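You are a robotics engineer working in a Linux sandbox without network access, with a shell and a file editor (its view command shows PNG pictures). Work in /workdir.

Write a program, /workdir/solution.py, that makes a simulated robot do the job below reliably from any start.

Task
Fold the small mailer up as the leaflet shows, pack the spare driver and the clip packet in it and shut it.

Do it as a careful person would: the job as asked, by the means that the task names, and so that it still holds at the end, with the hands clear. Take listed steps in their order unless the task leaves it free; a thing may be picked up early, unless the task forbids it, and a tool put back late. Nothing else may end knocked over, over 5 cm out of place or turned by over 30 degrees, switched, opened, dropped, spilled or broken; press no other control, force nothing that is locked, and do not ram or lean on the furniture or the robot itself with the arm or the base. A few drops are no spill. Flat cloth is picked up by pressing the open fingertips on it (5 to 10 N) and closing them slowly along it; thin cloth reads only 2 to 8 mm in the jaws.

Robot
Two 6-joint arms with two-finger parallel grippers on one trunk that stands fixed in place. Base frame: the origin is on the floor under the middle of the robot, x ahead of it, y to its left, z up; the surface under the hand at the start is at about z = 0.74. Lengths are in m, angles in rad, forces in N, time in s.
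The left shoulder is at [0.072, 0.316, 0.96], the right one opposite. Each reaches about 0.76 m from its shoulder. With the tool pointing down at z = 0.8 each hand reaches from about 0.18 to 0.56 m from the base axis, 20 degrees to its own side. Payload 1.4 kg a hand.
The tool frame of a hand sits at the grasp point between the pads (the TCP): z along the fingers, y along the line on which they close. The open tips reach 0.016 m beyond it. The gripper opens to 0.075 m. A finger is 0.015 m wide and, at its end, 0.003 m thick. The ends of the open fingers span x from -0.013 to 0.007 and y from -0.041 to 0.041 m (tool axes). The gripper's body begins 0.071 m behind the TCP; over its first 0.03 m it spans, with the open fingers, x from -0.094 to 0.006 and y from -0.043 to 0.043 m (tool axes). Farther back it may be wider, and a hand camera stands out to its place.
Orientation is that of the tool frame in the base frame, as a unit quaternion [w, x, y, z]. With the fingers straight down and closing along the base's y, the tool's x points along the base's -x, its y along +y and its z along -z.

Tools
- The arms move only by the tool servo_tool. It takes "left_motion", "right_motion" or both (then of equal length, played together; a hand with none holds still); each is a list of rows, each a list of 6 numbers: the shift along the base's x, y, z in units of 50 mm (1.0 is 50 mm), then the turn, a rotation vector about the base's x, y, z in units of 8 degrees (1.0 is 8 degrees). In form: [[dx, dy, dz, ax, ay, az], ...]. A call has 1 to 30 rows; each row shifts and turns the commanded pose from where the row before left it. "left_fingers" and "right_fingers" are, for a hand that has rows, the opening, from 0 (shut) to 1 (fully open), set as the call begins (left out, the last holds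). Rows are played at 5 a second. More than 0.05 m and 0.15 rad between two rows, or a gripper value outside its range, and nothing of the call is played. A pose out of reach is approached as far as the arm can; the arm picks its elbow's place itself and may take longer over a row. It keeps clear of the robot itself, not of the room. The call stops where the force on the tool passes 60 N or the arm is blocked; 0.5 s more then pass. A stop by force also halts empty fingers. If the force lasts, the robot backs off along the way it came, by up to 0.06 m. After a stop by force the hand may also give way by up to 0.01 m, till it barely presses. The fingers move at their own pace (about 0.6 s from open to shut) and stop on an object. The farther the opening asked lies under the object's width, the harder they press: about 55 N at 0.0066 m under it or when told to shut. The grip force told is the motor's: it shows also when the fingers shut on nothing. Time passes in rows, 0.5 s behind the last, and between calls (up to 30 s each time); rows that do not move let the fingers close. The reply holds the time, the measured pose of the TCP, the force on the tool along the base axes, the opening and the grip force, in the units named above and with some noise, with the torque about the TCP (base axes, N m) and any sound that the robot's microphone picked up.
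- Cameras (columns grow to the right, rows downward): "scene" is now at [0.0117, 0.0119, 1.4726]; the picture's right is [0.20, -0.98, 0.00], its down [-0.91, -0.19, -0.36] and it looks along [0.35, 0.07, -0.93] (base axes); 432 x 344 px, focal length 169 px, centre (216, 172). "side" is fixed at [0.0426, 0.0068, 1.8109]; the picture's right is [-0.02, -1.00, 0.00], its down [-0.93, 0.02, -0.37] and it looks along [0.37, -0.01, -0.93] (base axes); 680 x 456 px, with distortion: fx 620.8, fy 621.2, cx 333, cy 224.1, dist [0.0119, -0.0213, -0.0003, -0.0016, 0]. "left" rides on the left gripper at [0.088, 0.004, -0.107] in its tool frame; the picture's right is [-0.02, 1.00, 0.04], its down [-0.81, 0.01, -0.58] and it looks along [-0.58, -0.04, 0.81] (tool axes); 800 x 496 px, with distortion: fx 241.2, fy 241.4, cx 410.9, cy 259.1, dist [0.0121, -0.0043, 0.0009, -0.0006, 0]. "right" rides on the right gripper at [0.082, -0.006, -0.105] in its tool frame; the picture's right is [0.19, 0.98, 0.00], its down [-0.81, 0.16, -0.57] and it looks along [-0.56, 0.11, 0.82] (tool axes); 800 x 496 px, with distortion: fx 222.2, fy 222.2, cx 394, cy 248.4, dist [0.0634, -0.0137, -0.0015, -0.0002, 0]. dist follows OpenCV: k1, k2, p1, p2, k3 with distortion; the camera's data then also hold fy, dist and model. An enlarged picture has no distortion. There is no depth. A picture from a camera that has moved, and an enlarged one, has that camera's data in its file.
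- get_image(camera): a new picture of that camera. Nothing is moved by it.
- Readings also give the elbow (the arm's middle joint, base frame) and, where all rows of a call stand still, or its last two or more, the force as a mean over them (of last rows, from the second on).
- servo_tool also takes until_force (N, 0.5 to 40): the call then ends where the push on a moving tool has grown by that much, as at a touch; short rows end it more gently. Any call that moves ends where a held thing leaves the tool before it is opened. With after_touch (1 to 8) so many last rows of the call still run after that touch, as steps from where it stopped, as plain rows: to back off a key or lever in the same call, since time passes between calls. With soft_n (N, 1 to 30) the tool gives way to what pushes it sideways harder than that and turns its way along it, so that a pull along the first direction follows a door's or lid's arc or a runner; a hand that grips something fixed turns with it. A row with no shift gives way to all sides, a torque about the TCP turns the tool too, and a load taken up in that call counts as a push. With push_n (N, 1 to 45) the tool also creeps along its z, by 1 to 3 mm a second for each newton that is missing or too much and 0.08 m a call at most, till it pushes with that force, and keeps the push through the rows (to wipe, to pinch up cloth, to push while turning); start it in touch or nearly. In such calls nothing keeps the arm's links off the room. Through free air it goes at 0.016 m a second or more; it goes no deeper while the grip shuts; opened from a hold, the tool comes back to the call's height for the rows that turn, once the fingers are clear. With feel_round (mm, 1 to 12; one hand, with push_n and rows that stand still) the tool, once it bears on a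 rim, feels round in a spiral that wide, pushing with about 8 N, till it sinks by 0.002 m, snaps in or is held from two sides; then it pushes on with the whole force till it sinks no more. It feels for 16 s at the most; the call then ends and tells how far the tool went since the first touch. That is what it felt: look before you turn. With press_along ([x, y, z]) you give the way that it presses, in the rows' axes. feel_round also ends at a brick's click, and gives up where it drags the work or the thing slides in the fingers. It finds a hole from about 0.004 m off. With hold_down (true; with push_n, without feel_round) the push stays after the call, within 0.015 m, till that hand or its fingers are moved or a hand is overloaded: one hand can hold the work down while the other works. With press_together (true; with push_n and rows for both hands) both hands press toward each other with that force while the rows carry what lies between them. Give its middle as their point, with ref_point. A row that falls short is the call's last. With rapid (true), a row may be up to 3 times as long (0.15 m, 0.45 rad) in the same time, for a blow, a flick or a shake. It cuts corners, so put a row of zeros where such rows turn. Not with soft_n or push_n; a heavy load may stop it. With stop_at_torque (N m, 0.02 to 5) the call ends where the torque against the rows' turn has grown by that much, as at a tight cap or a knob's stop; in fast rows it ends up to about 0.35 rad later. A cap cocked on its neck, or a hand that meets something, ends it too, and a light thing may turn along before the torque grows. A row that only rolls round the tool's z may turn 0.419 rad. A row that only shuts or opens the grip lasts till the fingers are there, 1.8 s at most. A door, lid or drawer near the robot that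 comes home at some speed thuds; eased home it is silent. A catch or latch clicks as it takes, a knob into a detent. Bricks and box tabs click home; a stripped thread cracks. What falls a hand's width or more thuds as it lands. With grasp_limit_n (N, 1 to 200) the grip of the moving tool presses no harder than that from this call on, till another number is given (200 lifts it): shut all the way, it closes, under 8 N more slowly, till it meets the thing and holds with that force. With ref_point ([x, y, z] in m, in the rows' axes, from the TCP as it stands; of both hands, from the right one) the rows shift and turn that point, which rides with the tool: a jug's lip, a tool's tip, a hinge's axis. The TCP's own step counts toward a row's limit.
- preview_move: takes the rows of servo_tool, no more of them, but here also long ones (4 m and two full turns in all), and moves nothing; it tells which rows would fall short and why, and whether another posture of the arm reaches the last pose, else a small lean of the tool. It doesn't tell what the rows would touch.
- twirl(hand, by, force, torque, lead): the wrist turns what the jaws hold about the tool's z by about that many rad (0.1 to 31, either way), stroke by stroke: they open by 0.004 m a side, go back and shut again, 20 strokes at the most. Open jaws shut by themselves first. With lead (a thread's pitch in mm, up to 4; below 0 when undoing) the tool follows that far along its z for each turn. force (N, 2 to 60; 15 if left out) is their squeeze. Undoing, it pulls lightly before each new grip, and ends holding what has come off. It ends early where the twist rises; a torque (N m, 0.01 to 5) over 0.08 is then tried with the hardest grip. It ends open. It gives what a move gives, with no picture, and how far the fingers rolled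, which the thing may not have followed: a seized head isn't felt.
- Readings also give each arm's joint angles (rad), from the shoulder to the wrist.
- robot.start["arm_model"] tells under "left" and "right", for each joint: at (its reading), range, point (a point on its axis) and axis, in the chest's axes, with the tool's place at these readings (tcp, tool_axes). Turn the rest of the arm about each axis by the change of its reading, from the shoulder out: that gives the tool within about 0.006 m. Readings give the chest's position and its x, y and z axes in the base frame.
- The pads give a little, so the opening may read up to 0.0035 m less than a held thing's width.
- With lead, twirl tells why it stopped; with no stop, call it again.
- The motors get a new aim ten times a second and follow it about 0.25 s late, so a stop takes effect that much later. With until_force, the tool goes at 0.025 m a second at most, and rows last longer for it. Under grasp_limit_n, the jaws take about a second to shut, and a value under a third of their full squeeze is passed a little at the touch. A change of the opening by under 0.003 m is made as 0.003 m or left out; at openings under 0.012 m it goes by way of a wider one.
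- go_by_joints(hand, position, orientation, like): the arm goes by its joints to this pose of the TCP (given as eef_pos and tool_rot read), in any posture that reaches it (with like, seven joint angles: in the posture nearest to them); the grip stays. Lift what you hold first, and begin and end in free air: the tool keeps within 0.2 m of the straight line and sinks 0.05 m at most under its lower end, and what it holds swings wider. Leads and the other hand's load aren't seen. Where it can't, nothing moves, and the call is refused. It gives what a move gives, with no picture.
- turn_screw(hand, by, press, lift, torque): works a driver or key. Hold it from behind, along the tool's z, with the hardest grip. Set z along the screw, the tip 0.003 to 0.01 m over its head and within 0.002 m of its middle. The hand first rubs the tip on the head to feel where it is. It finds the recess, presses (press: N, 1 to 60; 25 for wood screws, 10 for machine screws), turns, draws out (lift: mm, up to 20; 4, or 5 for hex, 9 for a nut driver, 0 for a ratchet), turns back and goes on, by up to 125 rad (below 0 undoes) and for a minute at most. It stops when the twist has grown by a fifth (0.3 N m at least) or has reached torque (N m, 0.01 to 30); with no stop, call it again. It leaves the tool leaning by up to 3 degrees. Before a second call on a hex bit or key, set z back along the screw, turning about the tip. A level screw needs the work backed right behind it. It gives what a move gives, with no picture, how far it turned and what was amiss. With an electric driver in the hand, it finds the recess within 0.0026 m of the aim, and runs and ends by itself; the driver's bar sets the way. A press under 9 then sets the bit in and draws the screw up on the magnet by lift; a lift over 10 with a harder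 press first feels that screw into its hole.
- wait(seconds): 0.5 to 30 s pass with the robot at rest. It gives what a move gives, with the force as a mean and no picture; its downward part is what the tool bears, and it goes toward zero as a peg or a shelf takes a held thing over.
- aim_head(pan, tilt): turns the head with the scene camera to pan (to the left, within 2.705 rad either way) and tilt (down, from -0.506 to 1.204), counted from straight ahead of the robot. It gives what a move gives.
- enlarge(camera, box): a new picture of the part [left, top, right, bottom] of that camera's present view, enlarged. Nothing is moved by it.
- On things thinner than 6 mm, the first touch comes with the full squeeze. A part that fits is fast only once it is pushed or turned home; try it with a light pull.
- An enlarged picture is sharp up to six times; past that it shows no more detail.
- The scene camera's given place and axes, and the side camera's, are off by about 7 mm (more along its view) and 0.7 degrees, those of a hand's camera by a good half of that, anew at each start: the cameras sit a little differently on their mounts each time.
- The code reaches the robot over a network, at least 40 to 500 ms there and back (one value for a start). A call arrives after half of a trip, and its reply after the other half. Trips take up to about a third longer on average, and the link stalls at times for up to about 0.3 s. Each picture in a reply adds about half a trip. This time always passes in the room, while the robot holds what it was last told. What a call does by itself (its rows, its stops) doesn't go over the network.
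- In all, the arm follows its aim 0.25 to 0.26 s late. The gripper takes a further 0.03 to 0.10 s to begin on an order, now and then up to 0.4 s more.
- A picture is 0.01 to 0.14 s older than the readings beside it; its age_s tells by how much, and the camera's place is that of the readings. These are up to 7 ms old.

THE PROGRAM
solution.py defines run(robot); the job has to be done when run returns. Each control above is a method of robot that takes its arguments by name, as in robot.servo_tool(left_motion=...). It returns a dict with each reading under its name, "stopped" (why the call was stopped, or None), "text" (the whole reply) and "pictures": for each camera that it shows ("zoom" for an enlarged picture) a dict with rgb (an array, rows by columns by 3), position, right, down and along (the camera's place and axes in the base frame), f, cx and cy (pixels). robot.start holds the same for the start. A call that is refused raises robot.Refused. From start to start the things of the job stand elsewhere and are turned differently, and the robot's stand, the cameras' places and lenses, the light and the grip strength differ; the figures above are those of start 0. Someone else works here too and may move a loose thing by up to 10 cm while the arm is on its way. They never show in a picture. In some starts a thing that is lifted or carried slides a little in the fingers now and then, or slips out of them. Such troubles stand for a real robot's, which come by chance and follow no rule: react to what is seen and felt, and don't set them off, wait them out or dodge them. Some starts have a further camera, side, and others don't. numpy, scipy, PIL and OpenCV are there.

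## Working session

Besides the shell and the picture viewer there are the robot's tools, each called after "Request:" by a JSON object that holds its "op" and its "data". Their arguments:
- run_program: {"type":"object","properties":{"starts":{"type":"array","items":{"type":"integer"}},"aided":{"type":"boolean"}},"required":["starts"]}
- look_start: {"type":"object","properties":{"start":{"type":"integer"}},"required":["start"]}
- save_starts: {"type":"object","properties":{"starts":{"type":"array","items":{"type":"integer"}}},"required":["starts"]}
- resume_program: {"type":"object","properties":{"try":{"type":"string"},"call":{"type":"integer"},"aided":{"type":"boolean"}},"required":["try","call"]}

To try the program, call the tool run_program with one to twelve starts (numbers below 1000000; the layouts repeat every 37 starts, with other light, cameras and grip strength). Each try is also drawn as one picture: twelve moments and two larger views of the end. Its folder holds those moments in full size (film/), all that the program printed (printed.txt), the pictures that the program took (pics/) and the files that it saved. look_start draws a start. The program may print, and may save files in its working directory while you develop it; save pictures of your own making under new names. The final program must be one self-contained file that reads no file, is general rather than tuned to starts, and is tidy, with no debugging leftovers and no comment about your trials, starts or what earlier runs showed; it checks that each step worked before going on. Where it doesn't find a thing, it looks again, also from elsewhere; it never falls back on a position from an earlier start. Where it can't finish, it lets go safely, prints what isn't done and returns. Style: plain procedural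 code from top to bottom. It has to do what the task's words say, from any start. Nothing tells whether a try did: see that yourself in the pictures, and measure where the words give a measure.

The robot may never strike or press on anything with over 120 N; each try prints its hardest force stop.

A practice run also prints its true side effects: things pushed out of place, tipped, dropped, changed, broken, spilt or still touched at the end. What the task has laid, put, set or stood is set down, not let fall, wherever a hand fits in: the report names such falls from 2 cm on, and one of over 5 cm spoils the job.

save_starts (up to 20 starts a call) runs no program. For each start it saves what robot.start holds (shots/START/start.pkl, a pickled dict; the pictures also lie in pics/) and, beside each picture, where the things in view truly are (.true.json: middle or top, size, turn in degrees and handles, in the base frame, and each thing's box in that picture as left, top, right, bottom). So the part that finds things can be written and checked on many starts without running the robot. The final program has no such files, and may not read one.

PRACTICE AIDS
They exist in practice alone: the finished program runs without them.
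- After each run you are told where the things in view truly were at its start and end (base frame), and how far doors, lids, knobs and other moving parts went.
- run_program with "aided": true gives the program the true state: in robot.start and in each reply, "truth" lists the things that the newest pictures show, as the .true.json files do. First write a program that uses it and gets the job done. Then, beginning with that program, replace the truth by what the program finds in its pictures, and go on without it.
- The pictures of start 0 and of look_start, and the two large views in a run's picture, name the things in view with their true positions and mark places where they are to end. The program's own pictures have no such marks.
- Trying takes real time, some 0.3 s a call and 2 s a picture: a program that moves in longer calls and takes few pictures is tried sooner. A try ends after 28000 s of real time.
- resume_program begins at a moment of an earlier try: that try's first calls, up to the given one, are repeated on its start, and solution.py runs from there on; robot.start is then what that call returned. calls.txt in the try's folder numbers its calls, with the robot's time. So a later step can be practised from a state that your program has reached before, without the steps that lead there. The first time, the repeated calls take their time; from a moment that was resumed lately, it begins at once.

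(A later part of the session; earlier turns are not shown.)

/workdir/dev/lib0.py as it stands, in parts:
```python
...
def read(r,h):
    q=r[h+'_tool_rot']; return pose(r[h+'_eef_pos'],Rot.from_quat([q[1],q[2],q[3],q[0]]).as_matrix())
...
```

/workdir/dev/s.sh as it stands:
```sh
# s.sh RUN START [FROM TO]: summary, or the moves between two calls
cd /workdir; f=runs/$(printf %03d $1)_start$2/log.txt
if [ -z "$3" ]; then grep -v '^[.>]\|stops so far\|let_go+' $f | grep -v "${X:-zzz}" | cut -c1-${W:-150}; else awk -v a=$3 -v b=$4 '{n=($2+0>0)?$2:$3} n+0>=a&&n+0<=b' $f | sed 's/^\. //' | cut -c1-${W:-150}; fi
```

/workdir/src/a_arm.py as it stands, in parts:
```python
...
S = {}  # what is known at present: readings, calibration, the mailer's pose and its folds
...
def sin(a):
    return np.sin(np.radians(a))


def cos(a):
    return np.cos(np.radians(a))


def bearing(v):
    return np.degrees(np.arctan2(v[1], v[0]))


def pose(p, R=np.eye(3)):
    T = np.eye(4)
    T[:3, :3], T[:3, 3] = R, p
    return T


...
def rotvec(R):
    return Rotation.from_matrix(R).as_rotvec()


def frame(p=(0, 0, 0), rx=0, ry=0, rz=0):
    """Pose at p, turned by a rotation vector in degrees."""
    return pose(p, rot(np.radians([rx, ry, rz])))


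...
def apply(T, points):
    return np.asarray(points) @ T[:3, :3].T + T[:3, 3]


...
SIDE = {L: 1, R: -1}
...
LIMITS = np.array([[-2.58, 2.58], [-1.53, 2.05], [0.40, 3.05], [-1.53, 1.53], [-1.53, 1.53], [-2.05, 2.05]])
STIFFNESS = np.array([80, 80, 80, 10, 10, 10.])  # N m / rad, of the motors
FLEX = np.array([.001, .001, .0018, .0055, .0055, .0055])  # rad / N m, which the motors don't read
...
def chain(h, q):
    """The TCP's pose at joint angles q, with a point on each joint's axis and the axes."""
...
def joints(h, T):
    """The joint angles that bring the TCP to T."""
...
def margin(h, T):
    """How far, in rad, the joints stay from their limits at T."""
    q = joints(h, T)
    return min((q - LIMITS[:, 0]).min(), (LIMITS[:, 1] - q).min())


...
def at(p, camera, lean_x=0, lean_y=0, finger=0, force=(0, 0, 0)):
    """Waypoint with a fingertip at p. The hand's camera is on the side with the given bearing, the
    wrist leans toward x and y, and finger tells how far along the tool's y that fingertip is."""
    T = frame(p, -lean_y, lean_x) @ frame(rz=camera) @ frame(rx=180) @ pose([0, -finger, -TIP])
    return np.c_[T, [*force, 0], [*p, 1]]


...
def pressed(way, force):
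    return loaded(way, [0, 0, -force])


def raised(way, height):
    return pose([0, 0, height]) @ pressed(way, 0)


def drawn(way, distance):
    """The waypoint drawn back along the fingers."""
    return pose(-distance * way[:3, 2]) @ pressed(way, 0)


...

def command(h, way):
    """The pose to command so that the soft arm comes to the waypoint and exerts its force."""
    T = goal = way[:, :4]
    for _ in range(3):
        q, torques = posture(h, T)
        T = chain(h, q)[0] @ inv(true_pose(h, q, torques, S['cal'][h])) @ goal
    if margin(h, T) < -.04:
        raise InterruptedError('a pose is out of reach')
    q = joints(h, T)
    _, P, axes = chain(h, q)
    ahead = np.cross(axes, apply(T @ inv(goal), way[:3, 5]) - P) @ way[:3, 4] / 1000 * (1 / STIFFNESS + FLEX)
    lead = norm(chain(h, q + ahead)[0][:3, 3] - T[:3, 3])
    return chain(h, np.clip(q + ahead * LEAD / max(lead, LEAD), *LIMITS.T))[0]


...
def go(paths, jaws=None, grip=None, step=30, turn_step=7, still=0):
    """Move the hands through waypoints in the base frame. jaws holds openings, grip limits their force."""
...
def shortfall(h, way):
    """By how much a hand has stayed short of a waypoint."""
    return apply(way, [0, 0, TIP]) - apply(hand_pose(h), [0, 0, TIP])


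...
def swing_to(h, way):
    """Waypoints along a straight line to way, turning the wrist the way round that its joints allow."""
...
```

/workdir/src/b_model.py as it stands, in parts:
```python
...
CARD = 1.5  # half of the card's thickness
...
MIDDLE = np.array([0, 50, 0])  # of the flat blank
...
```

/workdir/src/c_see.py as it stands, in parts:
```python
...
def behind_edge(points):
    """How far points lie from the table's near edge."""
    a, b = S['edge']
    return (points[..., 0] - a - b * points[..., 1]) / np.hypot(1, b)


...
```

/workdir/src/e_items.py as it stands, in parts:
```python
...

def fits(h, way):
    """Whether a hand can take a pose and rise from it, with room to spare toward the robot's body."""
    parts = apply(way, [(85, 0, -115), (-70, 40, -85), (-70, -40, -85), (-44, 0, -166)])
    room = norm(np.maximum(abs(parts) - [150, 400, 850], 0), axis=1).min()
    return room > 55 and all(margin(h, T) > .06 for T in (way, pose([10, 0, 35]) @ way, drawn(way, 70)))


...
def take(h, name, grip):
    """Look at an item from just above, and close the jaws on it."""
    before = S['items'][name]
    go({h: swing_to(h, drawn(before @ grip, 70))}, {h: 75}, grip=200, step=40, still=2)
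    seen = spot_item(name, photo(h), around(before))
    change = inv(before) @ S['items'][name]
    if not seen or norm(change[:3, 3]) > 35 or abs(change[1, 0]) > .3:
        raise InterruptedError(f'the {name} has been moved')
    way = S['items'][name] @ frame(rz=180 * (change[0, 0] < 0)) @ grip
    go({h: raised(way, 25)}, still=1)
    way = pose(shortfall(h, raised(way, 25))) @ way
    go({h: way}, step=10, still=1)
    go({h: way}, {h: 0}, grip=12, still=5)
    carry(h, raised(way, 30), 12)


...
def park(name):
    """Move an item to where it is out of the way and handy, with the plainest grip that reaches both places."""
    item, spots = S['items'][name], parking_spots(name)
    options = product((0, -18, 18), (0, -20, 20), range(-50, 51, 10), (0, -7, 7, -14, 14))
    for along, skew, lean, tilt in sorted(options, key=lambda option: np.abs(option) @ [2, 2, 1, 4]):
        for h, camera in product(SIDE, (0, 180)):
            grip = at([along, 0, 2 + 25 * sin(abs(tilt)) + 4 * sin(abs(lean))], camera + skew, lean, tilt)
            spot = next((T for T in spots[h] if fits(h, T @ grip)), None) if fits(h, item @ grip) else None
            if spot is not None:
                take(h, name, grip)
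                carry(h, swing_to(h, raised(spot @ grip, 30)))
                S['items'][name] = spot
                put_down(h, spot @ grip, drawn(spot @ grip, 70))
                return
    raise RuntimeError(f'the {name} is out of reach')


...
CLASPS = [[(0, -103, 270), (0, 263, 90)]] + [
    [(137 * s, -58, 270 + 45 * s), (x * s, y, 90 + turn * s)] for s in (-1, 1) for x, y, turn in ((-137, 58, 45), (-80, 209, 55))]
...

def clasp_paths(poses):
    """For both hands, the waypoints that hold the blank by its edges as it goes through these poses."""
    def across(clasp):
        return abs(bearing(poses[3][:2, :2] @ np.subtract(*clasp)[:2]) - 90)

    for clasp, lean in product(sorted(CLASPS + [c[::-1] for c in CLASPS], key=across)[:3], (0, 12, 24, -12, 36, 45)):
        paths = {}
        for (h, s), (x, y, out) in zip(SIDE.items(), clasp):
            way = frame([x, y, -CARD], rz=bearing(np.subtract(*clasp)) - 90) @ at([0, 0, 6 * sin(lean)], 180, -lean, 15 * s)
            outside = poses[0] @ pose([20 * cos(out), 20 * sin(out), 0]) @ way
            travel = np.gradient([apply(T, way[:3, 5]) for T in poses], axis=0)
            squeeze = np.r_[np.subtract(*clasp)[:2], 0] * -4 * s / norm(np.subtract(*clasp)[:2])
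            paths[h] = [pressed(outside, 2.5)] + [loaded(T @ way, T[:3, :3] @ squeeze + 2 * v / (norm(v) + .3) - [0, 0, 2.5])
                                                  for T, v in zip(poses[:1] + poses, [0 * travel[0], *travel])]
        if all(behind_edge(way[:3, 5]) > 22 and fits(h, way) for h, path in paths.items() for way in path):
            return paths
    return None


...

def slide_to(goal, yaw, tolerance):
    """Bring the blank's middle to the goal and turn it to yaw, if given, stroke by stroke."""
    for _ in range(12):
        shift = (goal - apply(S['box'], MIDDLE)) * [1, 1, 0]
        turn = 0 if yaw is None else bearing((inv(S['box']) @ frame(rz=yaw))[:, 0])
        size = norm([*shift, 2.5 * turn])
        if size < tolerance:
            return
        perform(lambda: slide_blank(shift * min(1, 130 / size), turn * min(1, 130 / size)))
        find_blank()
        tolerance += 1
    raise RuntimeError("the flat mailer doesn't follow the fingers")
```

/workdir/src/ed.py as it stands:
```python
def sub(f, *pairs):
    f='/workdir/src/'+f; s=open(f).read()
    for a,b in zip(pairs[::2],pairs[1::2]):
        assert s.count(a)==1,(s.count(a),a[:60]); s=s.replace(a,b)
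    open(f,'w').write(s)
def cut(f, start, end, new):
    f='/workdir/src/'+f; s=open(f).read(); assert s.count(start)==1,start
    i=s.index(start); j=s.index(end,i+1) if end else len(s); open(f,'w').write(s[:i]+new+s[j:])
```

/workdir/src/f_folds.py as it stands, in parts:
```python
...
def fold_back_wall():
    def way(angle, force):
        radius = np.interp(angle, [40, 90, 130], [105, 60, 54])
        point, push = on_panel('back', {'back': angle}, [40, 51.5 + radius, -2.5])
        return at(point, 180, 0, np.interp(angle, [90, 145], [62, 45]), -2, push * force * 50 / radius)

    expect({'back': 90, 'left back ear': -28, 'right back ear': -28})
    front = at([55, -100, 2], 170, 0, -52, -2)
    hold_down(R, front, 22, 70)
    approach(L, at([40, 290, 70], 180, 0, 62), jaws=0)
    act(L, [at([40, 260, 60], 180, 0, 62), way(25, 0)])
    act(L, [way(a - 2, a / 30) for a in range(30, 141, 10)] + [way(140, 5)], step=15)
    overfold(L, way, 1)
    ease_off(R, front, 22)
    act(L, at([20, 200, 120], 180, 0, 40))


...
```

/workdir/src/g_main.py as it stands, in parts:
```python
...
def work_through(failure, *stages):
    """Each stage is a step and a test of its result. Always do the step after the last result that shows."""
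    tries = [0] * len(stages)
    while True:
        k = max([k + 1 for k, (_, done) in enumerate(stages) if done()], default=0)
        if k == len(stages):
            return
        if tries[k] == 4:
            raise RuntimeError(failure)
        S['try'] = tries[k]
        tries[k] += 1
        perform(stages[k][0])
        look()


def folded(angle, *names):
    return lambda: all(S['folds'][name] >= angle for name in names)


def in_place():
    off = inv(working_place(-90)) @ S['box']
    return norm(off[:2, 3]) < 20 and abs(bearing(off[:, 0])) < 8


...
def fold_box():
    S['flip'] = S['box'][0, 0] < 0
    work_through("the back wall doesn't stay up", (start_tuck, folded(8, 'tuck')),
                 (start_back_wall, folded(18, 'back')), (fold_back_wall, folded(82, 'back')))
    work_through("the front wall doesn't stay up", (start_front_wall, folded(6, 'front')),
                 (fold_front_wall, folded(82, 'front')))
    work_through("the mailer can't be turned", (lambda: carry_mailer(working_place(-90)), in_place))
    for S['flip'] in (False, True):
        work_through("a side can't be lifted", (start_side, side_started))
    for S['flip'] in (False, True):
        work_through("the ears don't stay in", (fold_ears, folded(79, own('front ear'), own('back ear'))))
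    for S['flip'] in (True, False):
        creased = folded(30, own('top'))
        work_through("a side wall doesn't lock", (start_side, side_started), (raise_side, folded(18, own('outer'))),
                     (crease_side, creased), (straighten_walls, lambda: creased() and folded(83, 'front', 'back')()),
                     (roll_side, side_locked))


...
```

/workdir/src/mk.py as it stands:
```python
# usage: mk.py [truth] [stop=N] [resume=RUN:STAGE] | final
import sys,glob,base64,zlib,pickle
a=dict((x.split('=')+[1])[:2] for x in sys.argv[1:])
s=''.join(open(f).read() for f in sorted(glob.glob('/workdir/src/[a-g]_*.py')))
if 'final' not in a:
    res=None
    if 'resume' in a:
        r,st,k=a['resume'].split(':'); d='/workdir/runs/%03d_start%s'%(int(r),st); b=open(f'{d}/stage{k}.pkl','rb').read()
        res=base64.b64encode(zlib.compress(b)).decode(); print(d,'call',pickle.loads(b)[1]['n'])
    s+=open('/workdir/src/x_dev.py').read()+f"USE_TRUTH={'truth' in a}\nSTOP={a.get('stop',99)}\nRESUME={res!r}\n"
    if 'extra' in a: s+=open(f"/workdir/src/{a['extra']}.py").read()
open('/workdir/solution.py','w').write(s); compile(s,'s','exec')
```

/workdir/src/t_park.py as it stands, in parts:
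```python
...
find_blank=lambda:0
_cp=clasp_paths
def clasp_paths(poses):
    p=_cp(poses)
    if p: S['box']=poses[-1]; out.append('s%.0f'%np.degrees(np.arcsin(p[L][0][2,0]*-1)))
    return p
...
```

Request:
{"op": "run_program", "data": {"starts": [1,2,3,7,22,25], "aided": true}}

```text
start 1: the program ran to its end; ended at 476 s after 242 calls; force stops 0; side effects: none; picture: runs/072_start1/film.png
truly, at the start (base frame, m): small mailer middle [0.487, -0.094, 0.75], turned 32.0 degrees; spare driver middle [0.335, 0.222, 0.758], turned 110.0 degrees; small mailer inside top [0.485, -0.091, 0.751], turned 32.0 degrees; clip packet middle [0.334, -0.402, 0.756], turned -163.0 degrees; small mailer left lid wing middle [0.32, -0.009, 0.75], turned to 0.0 degrees (shut 90.0, open 0.0); small mailer left inner wall middle [0.332, -0.189, 0.75], turned to -0.0 degrees (shut 90.0, open 0.0); small mailer tuck flap middle [0.364, 0.106, 0.75], turned to -0.0 degrees (shut 90.0, open 0.0); small mailer left back ear middle [0.354, -0.083, 0.75], turned to 0.0 degrees (shut 90.0, open 0.0); small mailer lid middle [0.404, 0.042, 0.75], turned to -0.0 degrees (shut 90.0, open 0.0); small mailer left wall top middle [0.359, -0.173, 0.75], turned to -0.0 degrees (shut 90.0, open 0.0); small mailer left outer wall middle [0.387, -0.156, 0.75], turned to -0.0 degrees (shut 90.0, open 0.0); small mailer back wall middle [0.445, -0.025, 0.75], turned to -0.0 degrees (shut 90.0, open 0.0); small mailer left front ear middle [0.437, -0.218, 0.75], turned to -0.0 degrees (shut 90.0, open 0.0); small mailer right lid wing middle [0.487, 0.093, 0.75], turned to 0.0 degrees (shut 90.0, open 0.0); small mailer right back ear middle [0.537, 0.029, 0.75],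 turned to 0.0 degrees (shut 90.0, open 0.0); small mailer front wall middle [0.529, -0.163, 0.75], turned to 0.0 degrees (shut 90.0, open 0.0)
truly, at the end (base frame, m): small mailer middle [0.404, -0.132, 0.75], turned -3.0 degrees; spare driver middle [0.335, 0.372, 0.758], turned 91.0 degrees; small mailer inside top [0.404, -0.128, 0.751], turned -3.0 degrees; clip packet middle [0.334, -0.402, 0.756], turned -163.0 degrees; small mailer tuck flap middle [0.407, -0.066, 0.932], turned to 17.1 degrees (shut 90.0, open 0.0); small mailer left front ear middle [0.293, -0.204, 0.757], turned to 1.3 degrees (shut 90.0, open 0.0); small mailer front wall middle [0.4, -0.211, 0.757], turned to 14.7 degrees (shut 90.0, open 0.0); small mailer left lid wing middle [0.309, -0.063, 0.858], turned to 0.3 degrees (shut 90.0, open 0.0); small mailer lid middle [0.407, -0.068, 0.857], turned to -0.1 degrees (shut 90.0, open 0.0); small mailer right front ear middle [0.507, -0.215, 0.757], turned to 0.5 degrees (shut 90.0, open 0.0); small mailer left outer wall middle [0.286, -0.126, 0.75], turned to 0.8 degrees (shut 90.0, open 0.0); small mailer left wall top middle [0.254, -0.124, 0.751], turned to 1.1 degrees (shut 90.0, open 0.0); small mailer right lid wing middle [0.505, -0.072, 0.858], turned to 0.1 degrees (shut 90.0, open 0.0); small mailer left inner wall middle [0.223, -0.123, 0.752], turned to 1.1 degrees (shut 90.0, open 0.0); small mailer back wall middle [0.406, -0.077, 0.779], turned to 83.4 degrees (shut 90.0, open 0.0); small mailer left back ear middle [0.305, -0.058, 0.776], turned to -38.7 degrees (shut 90.0, open 0.0)
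truly, parts that move: small mailer left lid wing turns from 90 (shut) to 0 (open) degrees: 0 at the start, 0 to 0.3 on the way, 0.3 at the end; small mailer left inner wall turns from 90 (shut) to 0 (open) degrees: -0 at the start, -0 to 1.1 on the way, 1.1 at the end; small mailer tuck flap turns from 90 (shut) to 0 (open) degrees: -0 at the start, -0 to 41.1 on the way, 17.1 at the end; small mailer left back ear turns from 90 (shut) to 0 (open) degrees: 0 at the start, -72.6 to 0 on the way, -38.7 at the end; small mailer lid turns from 90 (shut) to 0 (open) degrees: -0 at the start, -3.2 to 9.5 on the way, -0.1 at the end; small mailer left wall top turns from 90 (shut) to 0 (open) degrees: -0 at the start, -0 to 1.1 on the way, 1.1 at the end; small mailer left outer wall turns from 90 (shut) to 0 (open) degrees: -0 at the start, -0 to 0.9 on the way, 0.8 at the end; small mailer back wall turns from 90 (shut) to 0 (open) degrees: -0 at the start, -0 to 159 on the way, 83.4 at the end
The mailer is not folded, packed and shut: the front wall doesn't stay up.

start 2: the program ran to its end; ended at 530 s after 319 calls; force stops 0; side effects: none; picture: runs/072_start2/film.png
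truly, at the start (base frame, m): small mailer middle [0.415, -0.206, 0.749], turned -147.0 degrees; spare driver middle [0.423, -0.486, 0.757], turned -98.0 degrees; small mailer inside top [0.417, -0.21, 0.75], turned -147.0 degrees; clip packet middle [0.427, 0.168, 0.755], turned -52.0 degrees; small mailer right back ear middle [0.368, -0.332, 0.749], turned to 0.0 degrees (shut 90.0, open 0.0); small mailer right lid wing middle [0.42, -0.394, 0.749], turned to 0.0 degrees (shut 90.0, open 0.0); small mailer right inner wall middle [0.263, -0.306, 0.749], turned to -0.0 degrees (shut 90.0, open 0.0); small mailer right wall top middle [0.289, -0.289, 0.749], turned to -0.0 degrees (shut 90.0, open 0.0); small mailer right outer wall middle [0.316, -0.271, 0.749], turned to -0.0 degrees (shut 90.0, open 0.0); small mailer front wall middle [0.37, -0.139, 0.749], turned to 0.0 degrees (shut 90.0, open 0.0); small mailer back wall middle [0.459, -0.274, 0.749], turned to -0.0 degrees (shut 90.0, open 0.0); small mailer lid middle [0.502, -0.34, 0.749], turned to -0.0 degrees (shut 90.0, open 0.0); small mailer right front ear middle [0.281, -0.199, 0.749], turned to -0.0 degrees (shut 90.0, open 0.0); small mailer left front ear middle [0.461, -0.081, 0.749], turned to -0.0 degrees (shut 90.0, open 0.0); small mailer tuck flap middle [0.543, -0.402, 0.749], turned to -0.0 degrees (shut 90.0, open 0.0); small mailer left lid wing middle [0.584, -0.286, 0.749], turned to 0.0 degrees (shut 90.0, open 0.0)
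truly, at the end (base frame, m): small mailer middle [0.393, 0.131, 0.749], turned 179.0 degrees; spare driver middle [0.418, -0.487, 0.757], turned -93.0 degrees; small mailer inside top [0.393, 0.127, 0.75], turned 179.0 degrees; clip packet middle [0.372, 0.371, 0.755], turned -90.0 degrees; small mailer tuck flap middle [0.391, 0.064, 0.93], turned to 18.0 degrees (shut 90.0, open 0.0); small mailer right front ear middle [0.287, 0.211, 0.756], turned to 1.4 degrees (shut 90.0, open 0.0); small mailer front wall middle [0.394, 0.21, 0.756], turned to 13.8 degrees (shut 90.0, open 0.0); small mailer right lid wing middle [0.293, 0.067, 0.856], turned to 0.2 degrees (shut 90.0, open 0.0); small mailer lid middle [0.391, 0.066, 0.856], turned to 0.5 degrees (shut 90.0, open 0.0); small mailer right outer wall middle [0.275, 0.133, 0.749], turned to 0.6 degrees (shut 90.0, open 0.0); small mailer right wall top middle [0.243, 0.133, 0.749], turned to -0.0 degrees (shut 90.0, open 0.0); small mailer left front ear middle [0.501, 0.207, 0.755], turned to 0.3 degrees (shut 90.0, open 0.0); small mailer right inner wall middle [0.211, 0.134, 0.75], turned to -0.0 degrees (shut 90.0, open 0.0); small mailer left lid wing middle [0.49, 0.064, 0.856], turned to 0.0 degrees (shut 90.0, open 0.0); small mailer right back ear middle [0.285, 0.071, 0.775], turned to -16.2 degrees (shut 90.0, open 0.0); small mailer back wall middle [0.392, 0.075, 0.778], turned to 82.5 degrees (shut 90.0, open 0.0)
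truly, parts that move: small mailer right back ear turns from 90 (shut) to 0 (open) degrees: 0 at the start, -36 to 0 on the way, -16.2 at the end; small mailer right lid wing turns from 90 (shut) to 0 (open) degrees: 0 at the start, 0 to 0.2 on the way, 0.2 at the end; small mailer right inner wall turns from 90 (shut) to 0 (open) degrees: -0 at the start, -0 to -0 on the way, -0 at the end; small mailer right wall top turns from 90 (shut) to 0 (open) degrees: -0 at the start, -0 to -0 on the way, -0 at the end; small mailer right outer wall turns from 90 (shut) to 0 (open) degrees: -0 at the start, -0 to 0.7 on the way, 0.6 at the end; small mailer front wall turns from 90 (shut) to 0 (open) degrees: 0 at the start, -0.7 to 34.2 on the way, 13.8 at the end; small mailer back wall turns from 90 (shut) to 0 (open) degrees: -0 at the start, -0.1 to 150.9 on the way, 82.5 at the end; small mailer lid turns from 90 (shut) to 0 (open) degrees: -0 at the start, -0 to 9.5 on the way, 0.5 at the end
The mailer is not folded, packed and shut: the front wall doesn't stay up.

start 3: the program ran to its end; ended at 561 s after 281 calls; force stops 0; side effects: none; picture: runs/072_start3/film.png
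truly, at the start (base frame, m): small mailer middle [0.515, -0.053, 0.74], turned 86.0 degrees; spare driver middle [0.337, -0.386, 0.747], turned -141.0 degrees; small mailer inside top [0.511, -0.052, 0.741], turned 86.0 degrees; clip packet middle [0.39, 0.242, 0.746], turned -104.0 degrees; small mailer left lid wing middle [0.349, -0.139, 0.74], turned to 0.0 degrees (shut 90.0, open 0.0); small mailer right lid wing middle [0.363, 0.057, 0.74], turned to 0.0 degrees (shut 90.0, open 0.0); small mailer tuck flap middle [0.281, -0.036, 0.74], turned to -0.0 degrees (shut 90.0, open 0.0); small mailer left back ear middle [0.428, -0.154, 0.74], turned to 0.0 degrees (shut 90.0, open 0.0); small mailer lid middle [0.356, -0.041, 0.74], turned to -0.0 degrees (shut 90.0, open 0.0); small mailer left wall top middle [0.504, -0.202, 0.74], turned to -0.0 degrees (shut 90.0, open 0.0); small mailer left inner wall middle [0.502, -0.234, 0.74], turned to -0.0 degrees (shut 90.0, open 0.0); small mailer left outer wall middle [0.507, -0.17, 0.74], turned to -0.0 degrees (shut 90.0, open 0.0); small mailer right back ear middle [0.444, 0.06, 0.74], turned to 0.0 degrees (shut 90.0, open 0.0); small mailer back wall middle [0.435, -0.047, 0.74], turned to -0.0 degrees (shut 90.0, open 0.0); small mailer left front ear middle [0.586, -0.166, 0.74], turned to -0.0 degrees (shut 90.0, open 0.0); small mailer right outer wall middle [0.524, 0.065, 0.74], turned to -0.0 degrees (shut 90.0, open 0.0)
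truly, at the end (base frame, m): small mailer middle [0.407, -0.122, 0.74], turned 3.0 degrees; spare driver middle [0.337, -0.386, 0.747], turned -141.0 degrees; small mailer inside top [0.407, -0.118, 0.741], turned 3.0 degrees; clip packet middle [0.387, 0.371, 0.746], turned -90.0 degrees; small mailer tuck flap middle [0.404, -0.061, 0.921], turned to 18.3 degrees (shut 90.0, open 0.0); small mailer left front ear middle [0.304, -0.206, 0.746], turned to 1.2 degrees (shut 90.0, open 0.0); small mailer front wall middle [0.411, -0.201, 0.746], turned to 12.0 degrees (shut 90.0, open 0.0); small mailer left lid wing middle [0.306, -0.066, 0.847], turned to 0.2 degrees (shut 90.0, open 0.0); small mailer lid middle [0.404, -0.06, 0.847], turned to 0.5 degrees (shut 90.0, open 0.0); small mailer left outer wall middle [0.29, -0.128, 0.74], turned to 0.4 degrees (shut 90.0, open 0.0); small mailer left wall top middle [0.257, -0.13, 0.74], turned to 0.8 degrees (shut 90.0, open 0.0); small mailer left inner wall middle [0.226, -0.132, 0.741], turned to 0.9 degrees (shut 90.0, open 0.0); small mailer right front ear middle [0.519, -0.194, 0.746], turned to 0.3 degrees (shut 90.0, open 0.0); small mailer left back ear middle [0.297, -0.068, 0.767], turned to -13.4 degrees (shut 90.0, open 0.0); small mailer right lid wing middle [0.502, -0.055, 0.847], turned to 0.0 degrees (shut 90.0, open 0.0); small mailer back wall middle [0.404, -0.067, 0.769], turned to 84.3 degrees (shut 90.0, open 0.0)
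truly, parts that move: small mailer left lid wing turns from 90 (shut) to 0 (open) degrees: 0 at the start, 0 to 0.2 on the way, 0.2 at the end; small mailer right lid wing turns from 90 (shut) to 0 (open) degrees: 0 at the start, 0 to 0 on the way, 0 at the end; small mailer tuck flap turns from 90 (shut) to 0 (open) degrees: -0 at the start, -0 to 40.6 on the way, 18.3 at the end; small mailer left back ear turns from 90 (shut) to 0 (open) degrees: 0 at the start, -29.4 to 0 on the way, -13.4 at the end; small mailer lid turns from 90 (shut) to 0 (open) degrees: -0 at the start, -0 to 9.5 on the way, 0.5 at the end; small mailer left wall top turns from 90 (shut) to 0 (open) degrees: -0 at the start, -0 to 1 on the way, 0.8 at the end; small mailer left inner wall turns from 90 (shut) to 0 (open) degrees: -0 at the start, -0 to 1.1 on the way, 0.9 at the end; small mailer left outer wall turns from 90 (shut) to 0 (open) degrees: -0 at the start, -0 to 0.6 on the way, 0.4 at the end
The mailer is not folded, packed and shut: the front wall doesn't stay up.

start 7: the program ran to its end; ended at 180 s after 107 calls; force stops 0; side effects: none; picture: runs/072_start7/film.png
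truly, at the start (base frame, m): small mailer middle [0.49, -0.122, 0.75], turned -44.0 degrees; spare driver middle [0.542, 0.173, 0.758], turned 103.0 degrees; small mailer inside top [0.493, -0.119, 0.751], turned -44.0 degrees; clip packet middle [0.635, -0.465, 0.757], turned 70.0 degrees; small mailer right front ear middle [0.512, -0.253, 0.75], turned to -0.0 degrees (shut 90.0, open 0.0); small mailer front wall middle [0.434, -0.179, 0.75], turned to 0.0 degrees (shut 90.0, open 0.0)
truly, at the end (base frame, m): small mailer middle [0.49, -0.122, 0.75], turned -44.0 degrees; spare driver middle [0.528, 0.366, 0.758], turned 90.0 degrees; small mailer inside top [0.493, -0.119, 0.751], turned -44.0 degrees; clip packet middle [0.687, -0.486, 0.757], turned 67.0 degrees
truly, parts that move: small mailer right front ear turns from 90 (shut) to 0 (open) degrees: -0 at the start, -0 to -0 on the way, -0 at the end; small mailer front wall turns from 90 (shut) to 0 (open) degrees: 0 at the start, 0 to 0 on the way, 0 at the end; small mailer left front ear turns from 90 (shut) to 0 (open) degrees: -0 at the start, -0 to -0 on the way, -0 at the end; small mailer right outer wall turns from 90 (shut) to 0 (open) degrees: -0 at the start, -0 to -0 on the way, -0 at the end; small mailer right wall top turns from 90 (shut) to 0 (open) degrees: -0 at the start, -0 to -0 on the way, -0 at the end; small mailer right inner wall turns from 90 (shut) to 0 (open) degrees: -0 at the start, -0 to -0 on the way, -0 at the end; small mailer left outer wall turns from 90 (shut) to 0 (open) degrees: -0 at the start, -0 to -0 on the way, -0 at the end; small mailer left wall top turns from 90 (shut) to 0 (open) degrees: -0 at the start, -0 to -0 on the way, -0 at the end
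The mailer is not folded, packed and shut: the clip packet is out of reach.

start 22: the program ran to its end; ended at 487 s after 293 calls; force stops 0; side effects: none; picture: runs/072_start22/film.png
truly, at the start (base frame, m): small mailer middle [0.309, 0.252, 0.735], turned -129.0 degrees; spare driver middle [0.242, 0.45, 0.742], turned -38.0 degrees; small mailer inside top [0.312, 0.25, 0.736], turned -129.0 degrees; clip packet middle [0.574, -0.064, 0.74], turned 6.0 degrees; small mailer front wall middle [0.247, 0.303, 0.735], turned to 0.0 degrees (shut 90.0, open 0.0); small mailer left front ear middle [0.315, 0.385, 0.735], turned to -0.0 degrees (shut 90.0, open 0.0); small mailer right front ear middle [0.18, 0.218, 0.735], turned to -0.0 degrees (shut 90.0, open 0.0); small mailer left outer wall middle [0.383, 0.344, 0.735], turned to -0.0 degrees (shut 90.0, open 0.0); small mailer right outer wall middle [0.235, 0.161, 0.735], turned to -0.0 degrees (shut 90.0, open 0.0); small mailer left wall top middle [0.403, 0.369, 0.735], turned to -0.0 degrees (shut 90.0, open 0.0); small mailer back wall middle [0.372, 0.202, 0.735], turned to -0.0 degrees (shut 90.0, open 0.0); small mailer right wall top middle [0.215, 0.136, 0.735], turned to -0.0 degrees (shut 90.0, open 0.0); small mailer left back ear middle [0.438, 0.286, 0.735], turned to 0.0 degrees (shut 90.0, open 0.0); small mailer left inner wall middle [0.423, 0.393, 0.735], turned to -0.0 degrees (shut 90.0, open 0.0); small mailer right back ear middle [0.303, 0.119, 0.735], turned to 0.0 degrees (shut 90.0, open 0.0); small mailer right inner wall middle [0.195, 0.111, 0.735], turned to -0.0 degrees (shut 90.0, open 0.0)
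truly, at the end (base frame, m): small mailer middle [0.399, 0.137, 0.735], turned -179.0 degrees; spare driver middle [0.242, 0.45, 0.742], turned -38.0 degrees; small mailer inside top [0.399, 0.133, 0.736], turned -179.0 degrees; clip packet middle [0.523, -0.378, 0.74], turned 30.0 degrees; small mailer tuck flap middle [0.4, 0.068, 0.916], turned to 16.5 degrees (shut 90.0, open 0.0); small mailer right front ear middle [0.289, 0.212, 0.742], turned to 1.3 degrees (shut 90.0, open 0.0); small mailer front wall middle [0.397, 0.216, 0.742], turned to 14.7 degrees (shut 90.0, open 0.0); small mailer right lid wing middle [0.302, 0.069, 0.842], turned to 0.2 degrees (shut 90.0, open 0.0); small mailer lid middle [0.4, 0.071, 0.842], turned to -0.1 degrees (shut 90.0, open 0.0); small mailer left front ear middle [0.504, 0.217, 0.742], turned to 1.2 degrees (shut 90.0, open 0.0); small mailer right outer wall middle [0.281, 0.134, 0.735], turned to 0.6 degrees (shut 90.0, open 0.0); small mailer right wall top middle [0.249, 0.133, 0.735], turned to 1.1 degrees (shut 90.0, open 0.0); small mailer left lid wing middle [0.498, 0.073, 0.842], turned to 0.0 degrees (shut 90.0, open 0.0); small mailer right inner wall middle [0.217, 0.133, 0.737], turned to 1.2 degrees (shut 90.0, open 0.0); small mailer back wall middle [0.4, 0.081, 0.764], turned to 82.3 degrees (shut 90.0, open 0.0); small mailer right back ear middle [0.297, 0.066, 0.76], turned to -35.3 degrees (shut 90.0, open 0.0)
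truly, parts that move: small mailer front wall turns from 90 (shut) to 0 (open) degrees: 0 at the start, -0.3 to 35.7 on the way, 14.7 at the end; small mailer left front ear turns from 90 (shut) to 0 (open) degrees: -0 at the start, -0 to 1.2 on the way, 1.2 at the end; small mailer right front ear turns from 90 (shut) to 0 (open) degrees: -0 at the start, -0 to 2.7 on the way, 1.3 at the end; small mailer left outer wall turns from 90 (shut) to 0 (open) degrees: -0 at the start, -0 to 0.1 on the way, 0 at the end; small mailer right outer wall turns from 90 (shut) to 0 (open) degrees: -0 at the start, -0 to 0.8 on the way, 0.6 at the end; small mailer left wall top turns from 90 (shut) to 0 (open) degrees: -0 at the start, -0 to 0.1 on the way, -0 at the end; small mailer back wall turns from 90 (shut) to 0 (open) degrees: -0 at the start, -0 to 160.1 on the way, 82.3 at the end; small mailer right wall top turns from 90 (shut) to 0 (open) degrees: -0 at the start, -0 to 1.2 on the way, 1.1 at the end
The mailer is not folded, packed and shut: the front wall doesn't stay up.

start 25: the program ran to its end; ended at 630 s after 359 calls; force stops 0; side effects: none; picture: runs/072_start25/film.png
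truly, at the start (base frame, m): small mailer middle [0.531, 0.122, 0.733], turned 17.0 degrees; spare driver middle [0.545, -0.057, 0.742], turned -150.0 degrees; small mailer inside top [0.53, 0.126, 0.735], turned 17.0 degrees; clip packet middle [0.412, 0.477, 0.74], turned -145.0 degrees; small mailer tuck flap middle [0.461, 0.346, 0.733], turned to -0.0 degrees (shut 90.0, open 0.0); small mailer left lid wing middle [0.39, 0.245, 0.733], turned to 0.0 degrees (shut 90.0, open 0.0)
truly, at the end (base frame, m): small mailer middle [0.456, 0.0, 0.733], turned -91.0 degrees; spare driver middle [0.518, -0.364, 0.742], turned -150.0 degrees; small mailer inside top [0.46, 0.0, 0.735], turned -91.0 degrees; clip packet middle [0.412, 0.477, 0.74], turned -145.0 degrees; small mailer right inner wall middle [0.452, -0.179, 0.743], turned to 18.8 degrees (shut 90.0, open 0.0); small mailer left inner wall middle [0.461, 0.18, 0.743], turned to 18.1 degrees (shut 90.0, open 0.0); small mailer right lid wing middle [0.522, -0.1, 0.84], turned to 0.0 degrees (shut 90.0, open 0.0); small mailer right front ear middle [0.39, -0.103, 0.76], turned to -28.3 degrees (shut 90.0, open 0.0); small mailer left lid wing middle [0.527, 0.096, 0.84], turned to 0.2 degrees (shut 90.0, open 0.0); small mailer right wall top middle [0.452, -0.15, 0.733], turned to 1.3 degrees (shut 90.0, open 0.0); small mailer left wall top middle [0.46, 0.15, 0.733], turned to 1.3 degrees (shut 90.0, open 0.0); small mailer left front ear middle [0.428, 0.086, 0.762], turned to 89.8 degrees (shut 90.0, open 0.0); small mailer right outer wall middle [0.453, -0.117, 0.733], turned to 0.0 degrees (shut 90.0, open 0.0); small mailer left outer wall middle [0.459, 0.118, 0.733], turned to -0.0 degrees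 (shut 90.0, open 0.0); small mailer right back ear middle [0.523, -0.104, 0.758], turned to -38.1 degrees (shut 90.0, open 0.0); small mailer tuck flap middle [0.529, -0.002, 0.914], turned to 16.6 degrees (shut 90.0, open 0.0)
truly, parts that move: small mailer tuck flap turns from 90 (shut) to 0 (open) degrees: -0 at the start, -0.1 to 41.3 on the way, 16.6 at the end; small mailer left lid wing turns from 90 (shut) to 0 (open) degrees: 0 at the start, 0 to 0.3 on the way, 0.2 at the end; small mailer lid turns from 90 (shut) to 0 (open) degrees: -0 at the start, -4.2 to 9.4 on the way, -0.4 at the end; small mailer left back ear turns from 90 (shut) to 0 (open) degrees: 0 at the start, -69.1 to 0 on the way, -37 at the end; small mailer back wall turns from 90 (shut) to 0 (open) degrees: -0 at the start, -0 to 159.6 on the way, 81.1 at the end; small mailer right lid wing turns from 90 (shut) to 0 (open) degrees: 0 at the start, 0 to 0 on the way, 0 at the end; small mailer left outer wall turns from 90 (shut) to 0 (open) degrees: -0 at the start, -0.8 to 0.9 on the way, -0 at the end; small mailer left wall top turns from 90 (shut) to 0 (open) degrees: -0 at the start, -0 to 9.9 on the way, 1.3 at the end
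The mailer is not folded, packed and shut: the ears don't stay in.
```

```bash
cd /workdir && X='item\|stage' W=130 bash dev/s.sh 72 3; echo; grep -h "drag" runs/072_start{25,22}/log.txt | tr '\n' ' '; echo; X='drag\|item\|stage\|cal' W=130 bash dev/s.sh 72 25; X='driver' W=100 bash dev/s.sh 72 7
```

```text
- cal 23 sllllrrrr [4, 3] 1s err [ 0.5 -9.1 -0.1] z 0.9
- drag from (456 -49 86) by (-31 49 0)
- drag from (408 11 85) by (10 -7 -52)
- drag from (398 -11 31) by (27 11 -31)
- drag from (411 -5 15) by (-1 -15 -15)
- drag from (384 12 8) by (26 -32 -8)
- cal 126 sllllllllrrrrrrrr [10, 10] 3s err [ 9.6  0.3 -0.1] z 2.6
= 143 start_tuck moved(1 2 1) tuck=18
= 160 start_back_wall moved(-1 0 0) back=33
= 185 fold_back_wall moved(-13 -66 3) back=82 Lbe=-8 Rbe=-8
= 210 fold_back_wall moved(-1 4 1) back=89 Lbe=-13 Rbe=-13
= 227 start_front_wall moved(-1 6 -2) front=12 back=84
! TEXT 229 fold_front_wall+8 left hand out of reach, approached as far as the arm can: row 10 (row 10: the arm would meet the othe
! CUT 229 fold_front_wall a pose is out of reach
= 239 fold_front_wall moved(0 0 0)
! TEXT 241 fold_front_wall+8 left hand out of reach, approached as far as the arm can: row 10 (row 10: the arm would meet the othe
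! CUT 241 fold_front_wall a pose is out of reach
= 251 fold_front_wall moved(0 0 0)
! TEXT 253 fold_front_wall+8 left hand out of reach, approached as far as the arm can: row 10 (row 10: the arm would meet the othe
! CUT 253 fold_front_wall a pose is out of reach
= 263 fold_front_wall moved(0 0 0)
! TEXT 265 fold_front_wall+8 left hand out of reach, approached as far as the arm can: row 10 (row 10: the arm would meet the othe
! CUT 265 fold_front_wall a pose is out of reach
= 275 fold_front_wall moved(0 0 0)
# end 281 t=561 real 629 cpu 14

- drag from (518 165 17) by (-29 -127 0) - drag from (509 48 20) by (-29 -48 0) - drag from (505 56 20) by (-25 -56 0) - drag from (486 5 23) by (-28 -25 -23) - drag from (346 222 -129) by (42 -123 0) - drag from (388 92 -129) by (33 -92 0) - drag from (421 -2 -129) by (-1 2 -51) - drag from (399 26 -138) by (22 -26 -42) - drag from (384 38 -144) by (37 -38 -36) - drag from (376 38 -154) by (44 -38 -26) - drag from (372 48 -154) by (49 -48 -26) - drag from (387 32 -162) by (23 -12 -18) - drag from (408 21 176) by (2 -1 4) 
! TEXT 41 park+10 stopped in row 6 (right hand): the held thing left the tool; the commanded pose is now the measured one
! CUT 42 <lambda> the jaws are empty
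= 162 start_tuck moved(-0 0 0) tuck=19
= 179 start_back_wall moved(-0 -0 -0) back=33
= 201 fold_back_wall moved(-4 -9 -1) back=93 Lbe=-38 Rbe=-38
= 218 start_front_wall moved(0 -0 -0) front=14 back=83
= 244 fold_front_wall moved(0 0 0) front=92 Lfe=-31 Rfe=-28
= 254 <lambda> moved(2 -5 -0)
= 271 start_side moved(-0 -0 0) Linner=18
= 288 start_side moved(1 4 -2) Rinner=19
! CUT 298 fold_ears a pose is out of reach
= 308 fold_ears moved(0 0 -0) Lfe=90
! CUT 313 fold_ears a pose is out of reach
= 323 fold_ears moved(0 0 -0)
! CUT 328 fold_ears a pose is out of reach
= 338 fold_ears moved(0 0 -0)
! CUT 343 fold_ears a pose is out of reach
= 353 fold_ears moved(0 0 -0)
# end 359 t=630 real 741 cpu 15
- cal 23 sllllrrrr [3, 3] 1s err [8.3 7.2 0.2] z -0.7
- item 30 clip packet scene (621 -464 69) err(-14 1 -1 0)
- item 47 clip packet scene (622 -464 70) err(-13 1 0 0)
- item 51 clip packet right (623 -461 70) err(-12 4 0 0)
! CUT 55 <lambda> the jaws are empty
- item 65 clip packet scene (637 -474 58) err(-14 2 -0 0)
- item 69 clip packet right (639 -473 58) err(-12 3 -0 0)
! CUT 73 <lambda> the jaws are empty
- item 83 clip packet scene (654 -480 60) err(-13 1 -0 0)
- item 87 clip packet right (655 -488 61) err(-12 -7 1 0)
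! CUT 91 <lambda> the jaws are empty
- item 101 clip packet scene (673 -484 67) err(-14 2 0 0)
# end 107 t=180 real 148 cpu 9
```

```bash
cd /workdir && W=140 bash dev/s.sh 72 3 172 182; W=140 bash dev/s.sh 72 3 78 96 | grep -v "stand_by\|lambda\|+10"; W=120 bash dev/s.sh 72 7 50 55
```

```text
172 overfold+7 l(43 3 38)e(3 -6 6)F(-0 6 12)g0.0 Lbe=-7 Rbe=-7 back=141
173 overfold+7 l(43 2 38)e(3 -6 6)F(0 7 14)g0.0 Lbe=-9 Rbe=-9
174 overfold+7 l(43 1 37)e(3 -6 7)F(1 7 16)g0.0 Lbe=-12 Rbe=-12 back=143
175 overfold+7 l(43 -0 37)e(3 -7 7)F(-1 8 17)g0.0 Lbe=-14 Rbe=-14
177 overfold+9 l(39 106 69)e(-1 0 -4)F(2 -1 -2)g6.1 Lbe=-8 Rbe=-8 back=87
178 ease_off+2 r(55 -100 5)e(-0 0 3)F(-0 -0 2)g5.8
179 ease_off+3 r(51 -122 28)e(-4 2 -2)F(6 -1 -1)g6.1 box(-6 -21 1 8) Lfe=2
180 ease_off+4 r(50 -169 63)e(-5 2 -5)F(-2 0 -0)g6.1 box(-9 -69 2 13) back=84
181 fold_back_wall+14 l(17 200 117)e(-3 -0 -3)F(-1 1 -2)g6.1 box(-13 -66 3 0) back=82
182 stand_by+3 l(-75 407 169)e(2 -1 -1)F(3 -2 -0)g75.1 r(-88 -273 169)e(-2 -1 -1)F(2 1 1)g75.1 box(-13 -66 3 0)
78 slide_blank+13 l(64 218 3)e(14 -23 5)F(3 -1 -2)g0.0 r(-47 -94 -1)e(-3 18 0)F(2 -1 -0)g0.0 box(-18 14 -9 0)
79 slide_blank+15 l(50 240 2)e(13 -25 3)F(0 -0 1)g0.0 r(-54 -109 -1)e(-12 21 0)F(-1 1 0)g0.0 box(-19 22 -7 0)
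80 slide_blank+17 l(56 261 34)e(0 0 1)F(0 -0 -0)g0.0 r(-51 -131 31)e(-1 0 -3)F(-2 1 -1)g0.0 box(-19 22 -7 0)
85 slide_blank+11 l(0 286 -1)e(0 3 0)F(0 -0 0)g0.0 r(-0 -127 -2)e(-0 -4 -1)F(1 0 5)g0.0 box(9 -1 -0 0)
86 slide_blank+12 l(0 261 -1)e(0 -2 1)F(-0 3 1)g0.0 r(0 -100 -2)e(0 3 -1)F(-1 -4 1)g0.0 box(9 -0 0 0)
87 slide_blank+13 l(66 224 -1)e(15 -2 0)F(-1 4 0)g0.0 r(2 -132 -2)e(2 5 -0)F(4 -1 1)g0.0 box(29 -33 -10 0)
88 slide_blank+15 l(61 223 -1)e(25 -4 0)F(2 5 2)g0.0 r(2 -134 -2)e(4 8 -1)F(1 1 2)g0.0 box(27 -34 -9 0)
89 slide_blank+17 l(52 248 32)e(-2 3 -2)F(-0 -1 -1)g0.0 r(-4 -157 32)e(-2 -0 -2)F(2 1 -1)g0.0 box(25 -35 -9 0)
96 calibrate_closely+11 l(-29 110 93)e(2 -0 3)F(-1 1 -1)g74.8 box(9 0 -0 0)
50 take+3 r(326 -154 77)e(1 -1 1)F(-2 -1 -0)g75.0 box(8 7 0 0)
- item 51 clip packet right (623 -461 70) err(-12 4 0 0)
52 take+9 r(340 -144 34)e(-0 -1 1)F(-2 -1 1)g75.0 box(9 7 0 0)
53 take+11 r(341 -144 10)e(1 -1 3)F(-1 -0 1)g75.0 box(9 7 0 0)
54 take+12 r(341 -144 10)e(1 -0 3)F(-0 -0 0)g0.0 box(9 7 0 0)
55 take+13 r(338 -145 32)e(-2 -2 -5)F(-3 -1 -1)g0.0 box(8 7 0 0)
! CUT 55 <lambda> the jaws are empty
```

```bash
cd /workdir && cat > /tmp/e.py <<'EOF'
exec(open('/workdir/src/ed.py').read())
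sub('a_arm.py','''def command(h, way):''','''def within_limits(h, T, point):
    """The joint angles for T, or, where the joints don't allow it, for T turned a little about the point."""
    def misses(q):
        change = chain(h, q)[0] @ inv(T)
        return np.r_[apply(change, point) - point, 20 * rotvec(change[:3, :3])]

    if margin(h, T) > 0:
        return joints(h, T)
    fit = least_squares(misses, np.clip(joints(h, T), *(LIMITS + [.01, -.01]).T), bounds=LIMITS.T, max_nfev=20)
    if norm(fit.fun) > 5:
        raise InterruptedError('a pose is out of reach')
    return fit.x


def command(h, way):''','''    if margin(h, T) < -.04:
        raise InterruptedError('a pose is out of reach')
    q = joints(h, T)
    _, P, axes = chain(h, q)
    ahead = np.cross(axes, apply(T @ inv(goal), way[:3, 5]) - P) @ way[:3, 4] / 1000 * (1 / STIFFNESS + FLEX)''',
'''    point = apply(T @ inv(goal), way[:3, 5])
    q = within_limits(h, T, point)
    T, P, axes = chain(h, q)
    ahead = np.cross(axes, point - P) @ way[:3, 4] / 1000 * (1 / STIFFNESS + FLEX)''')
sub('f_folds.py','at([55, -100, 2], 170, 0, -52, -2)','at([55, -90, 2], 170, 0, -56, -2)')
cut('e_items.py','def clasp_paths','def slide_to','''def clasp_blank(poses):
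    """How the hands can hold the blank by its edges while it goes through these poses: for each hand, the
    waypoints beside the edge, at it and, for the pressure, beyond it, in the mailer's frame."""
    def across(clasp):
        return abs(bearing(poses[3][:2, :2] @ np.subtract(*clasp)[:2]) - 90)

    for clasp, lean in product(sorted(CLASPS + [c[::-1] for c in CLASPS], key=across)[:3], (0, 12, 24, -12, 36, 45)):
        axis, ways = bearing(np.subtract(*clasp)), {}
        for (h, s), (x, y, out) in zip(SIDE.items(), clasp):
            way = pressed(frame([x, y, -CARD], rz=axis - 90) @ at([0, 0, 6 * sin(abs(lean))], 180, -lean, 12 * s), 2.5)
            ways[h] = np.array([pose([d * cos(a), d * sin(a), 0]) @ way for d, a in ((18, out), (0, 0), (-25 * s, axis))])
        if all(behind_edge((T @ ways[h][0])[:3, 5]) > 22 and fits(h, T @ ways[h][1]) for h, T in product(SIDE, poses)):
            return ways
    return None


def slide_blank(shift, turn):
    """Set a fingertip of each hand on the table beside the flat blank, and slide it between them."""
    def shortfalls(T):
        return np.array([shortfall(h, T @ ways[h][1]) * [1, 1, 0] for h in SIDE])

    middle = apply(S['box'], MIDDLE)
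    for share in (1, .5, .25):
        poses = [frame(middle + t * shift, rz=t * turn) @ pose(-middle) @ S['box'] for t in np.linspace(0, share, 7)]
        ways = clasp_blank(poses)
        if ways:
            break
    else:
        raise RuntimeError('the flat mailer is out of reach')
    go({h: swing_to(h, poses[0] @ raised(ways[h][0], 35)) for h in SIDE}, {L: 0, R: 0}, step=40)
    go({h: poses[0] @ [raised(ways[h][0], 8), ways[h][0]] for h in SIDE}, step=12)
    go({h: poses[0] @ ways[h][1:] for h in SIDE}, step=10, still=1)
    misfit = shortfalls(poses[0]) - shortfalls(poses[0]).mean(0)
    lags = np.zeros((2, 3))
    for T in poses[1:] + poses[-1:] * 2:
        go({h: pose(lag) @ T @ ways[h][2] for h, lag in zip(SIDE, lags)}, step=14)
        lags = np.clip(lags + .8 * (shortfalls(T) - misfit), -30, 30)
    go({h: poses[-1] @ [ways[h][1], raised(ways[h][0], 8), raised(ways[h][0], 35)] for h in SIDE}, step=15)


''')
sub('e_items.py','def fits(h, way):','''def hovering(way):
    return pose([-40 * way[0, 2], -40 * way[1, 2], 75]) @ way


def fits(h, way):''','drawn(way, 70)))','hovering(way)))','drawn(before @ grip, 70)','hovering(before @ grip)','drawn(spot @ grip, 70)','hovering(spot @ grip)',
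'product((0, -18, 18), (0, -20, 20)','product((0, -12, 12), (0, -10, 10, -20, 20)')
sub('g_main.py',"folded(82, 'back')","stands('back')","folded(82, 'front')","stands('front')",'def in_place():','''def stands(wall):
    return lambda: S['folds'][wall] >= 86 - 2 * S['try']


def in_place():''',"    tries = [0] * len(stages)\n","    tries, S['try'] = [0] * len(stages), 0\n")
sub('t_park.py','_cp=clasp_paths\ndef clasp_paths','_cp=clasp_blank\ndef clasp_blank',"p[L][0][2,0]","p[L][0][2,0]")
EOF
python3 /tmp/e.py; python3 src/t_park.py | tr '|' '\n' | grep "FAIL\|^ 7"; for k in 1 2; do python3 src/t_park.py $k; echo; done; grep stage runs/072_start25/log.txt | tr '\n' ' '
```

```text
 7 l0 r24 s24 s24 s12 


# stage 1 call 145 t=238 # stage 2 call 201 t=347 # stage 3 call 244 t=424 # stage 4 call 254 t=444 # stage 5 call 271 t=471 # stage 6 call 288 t=498 
```

```bash
cd /workdir
python3 src/mk.py truth resume=72:25:6
```

```text
/workdir/runs/072_start25 call 288
```

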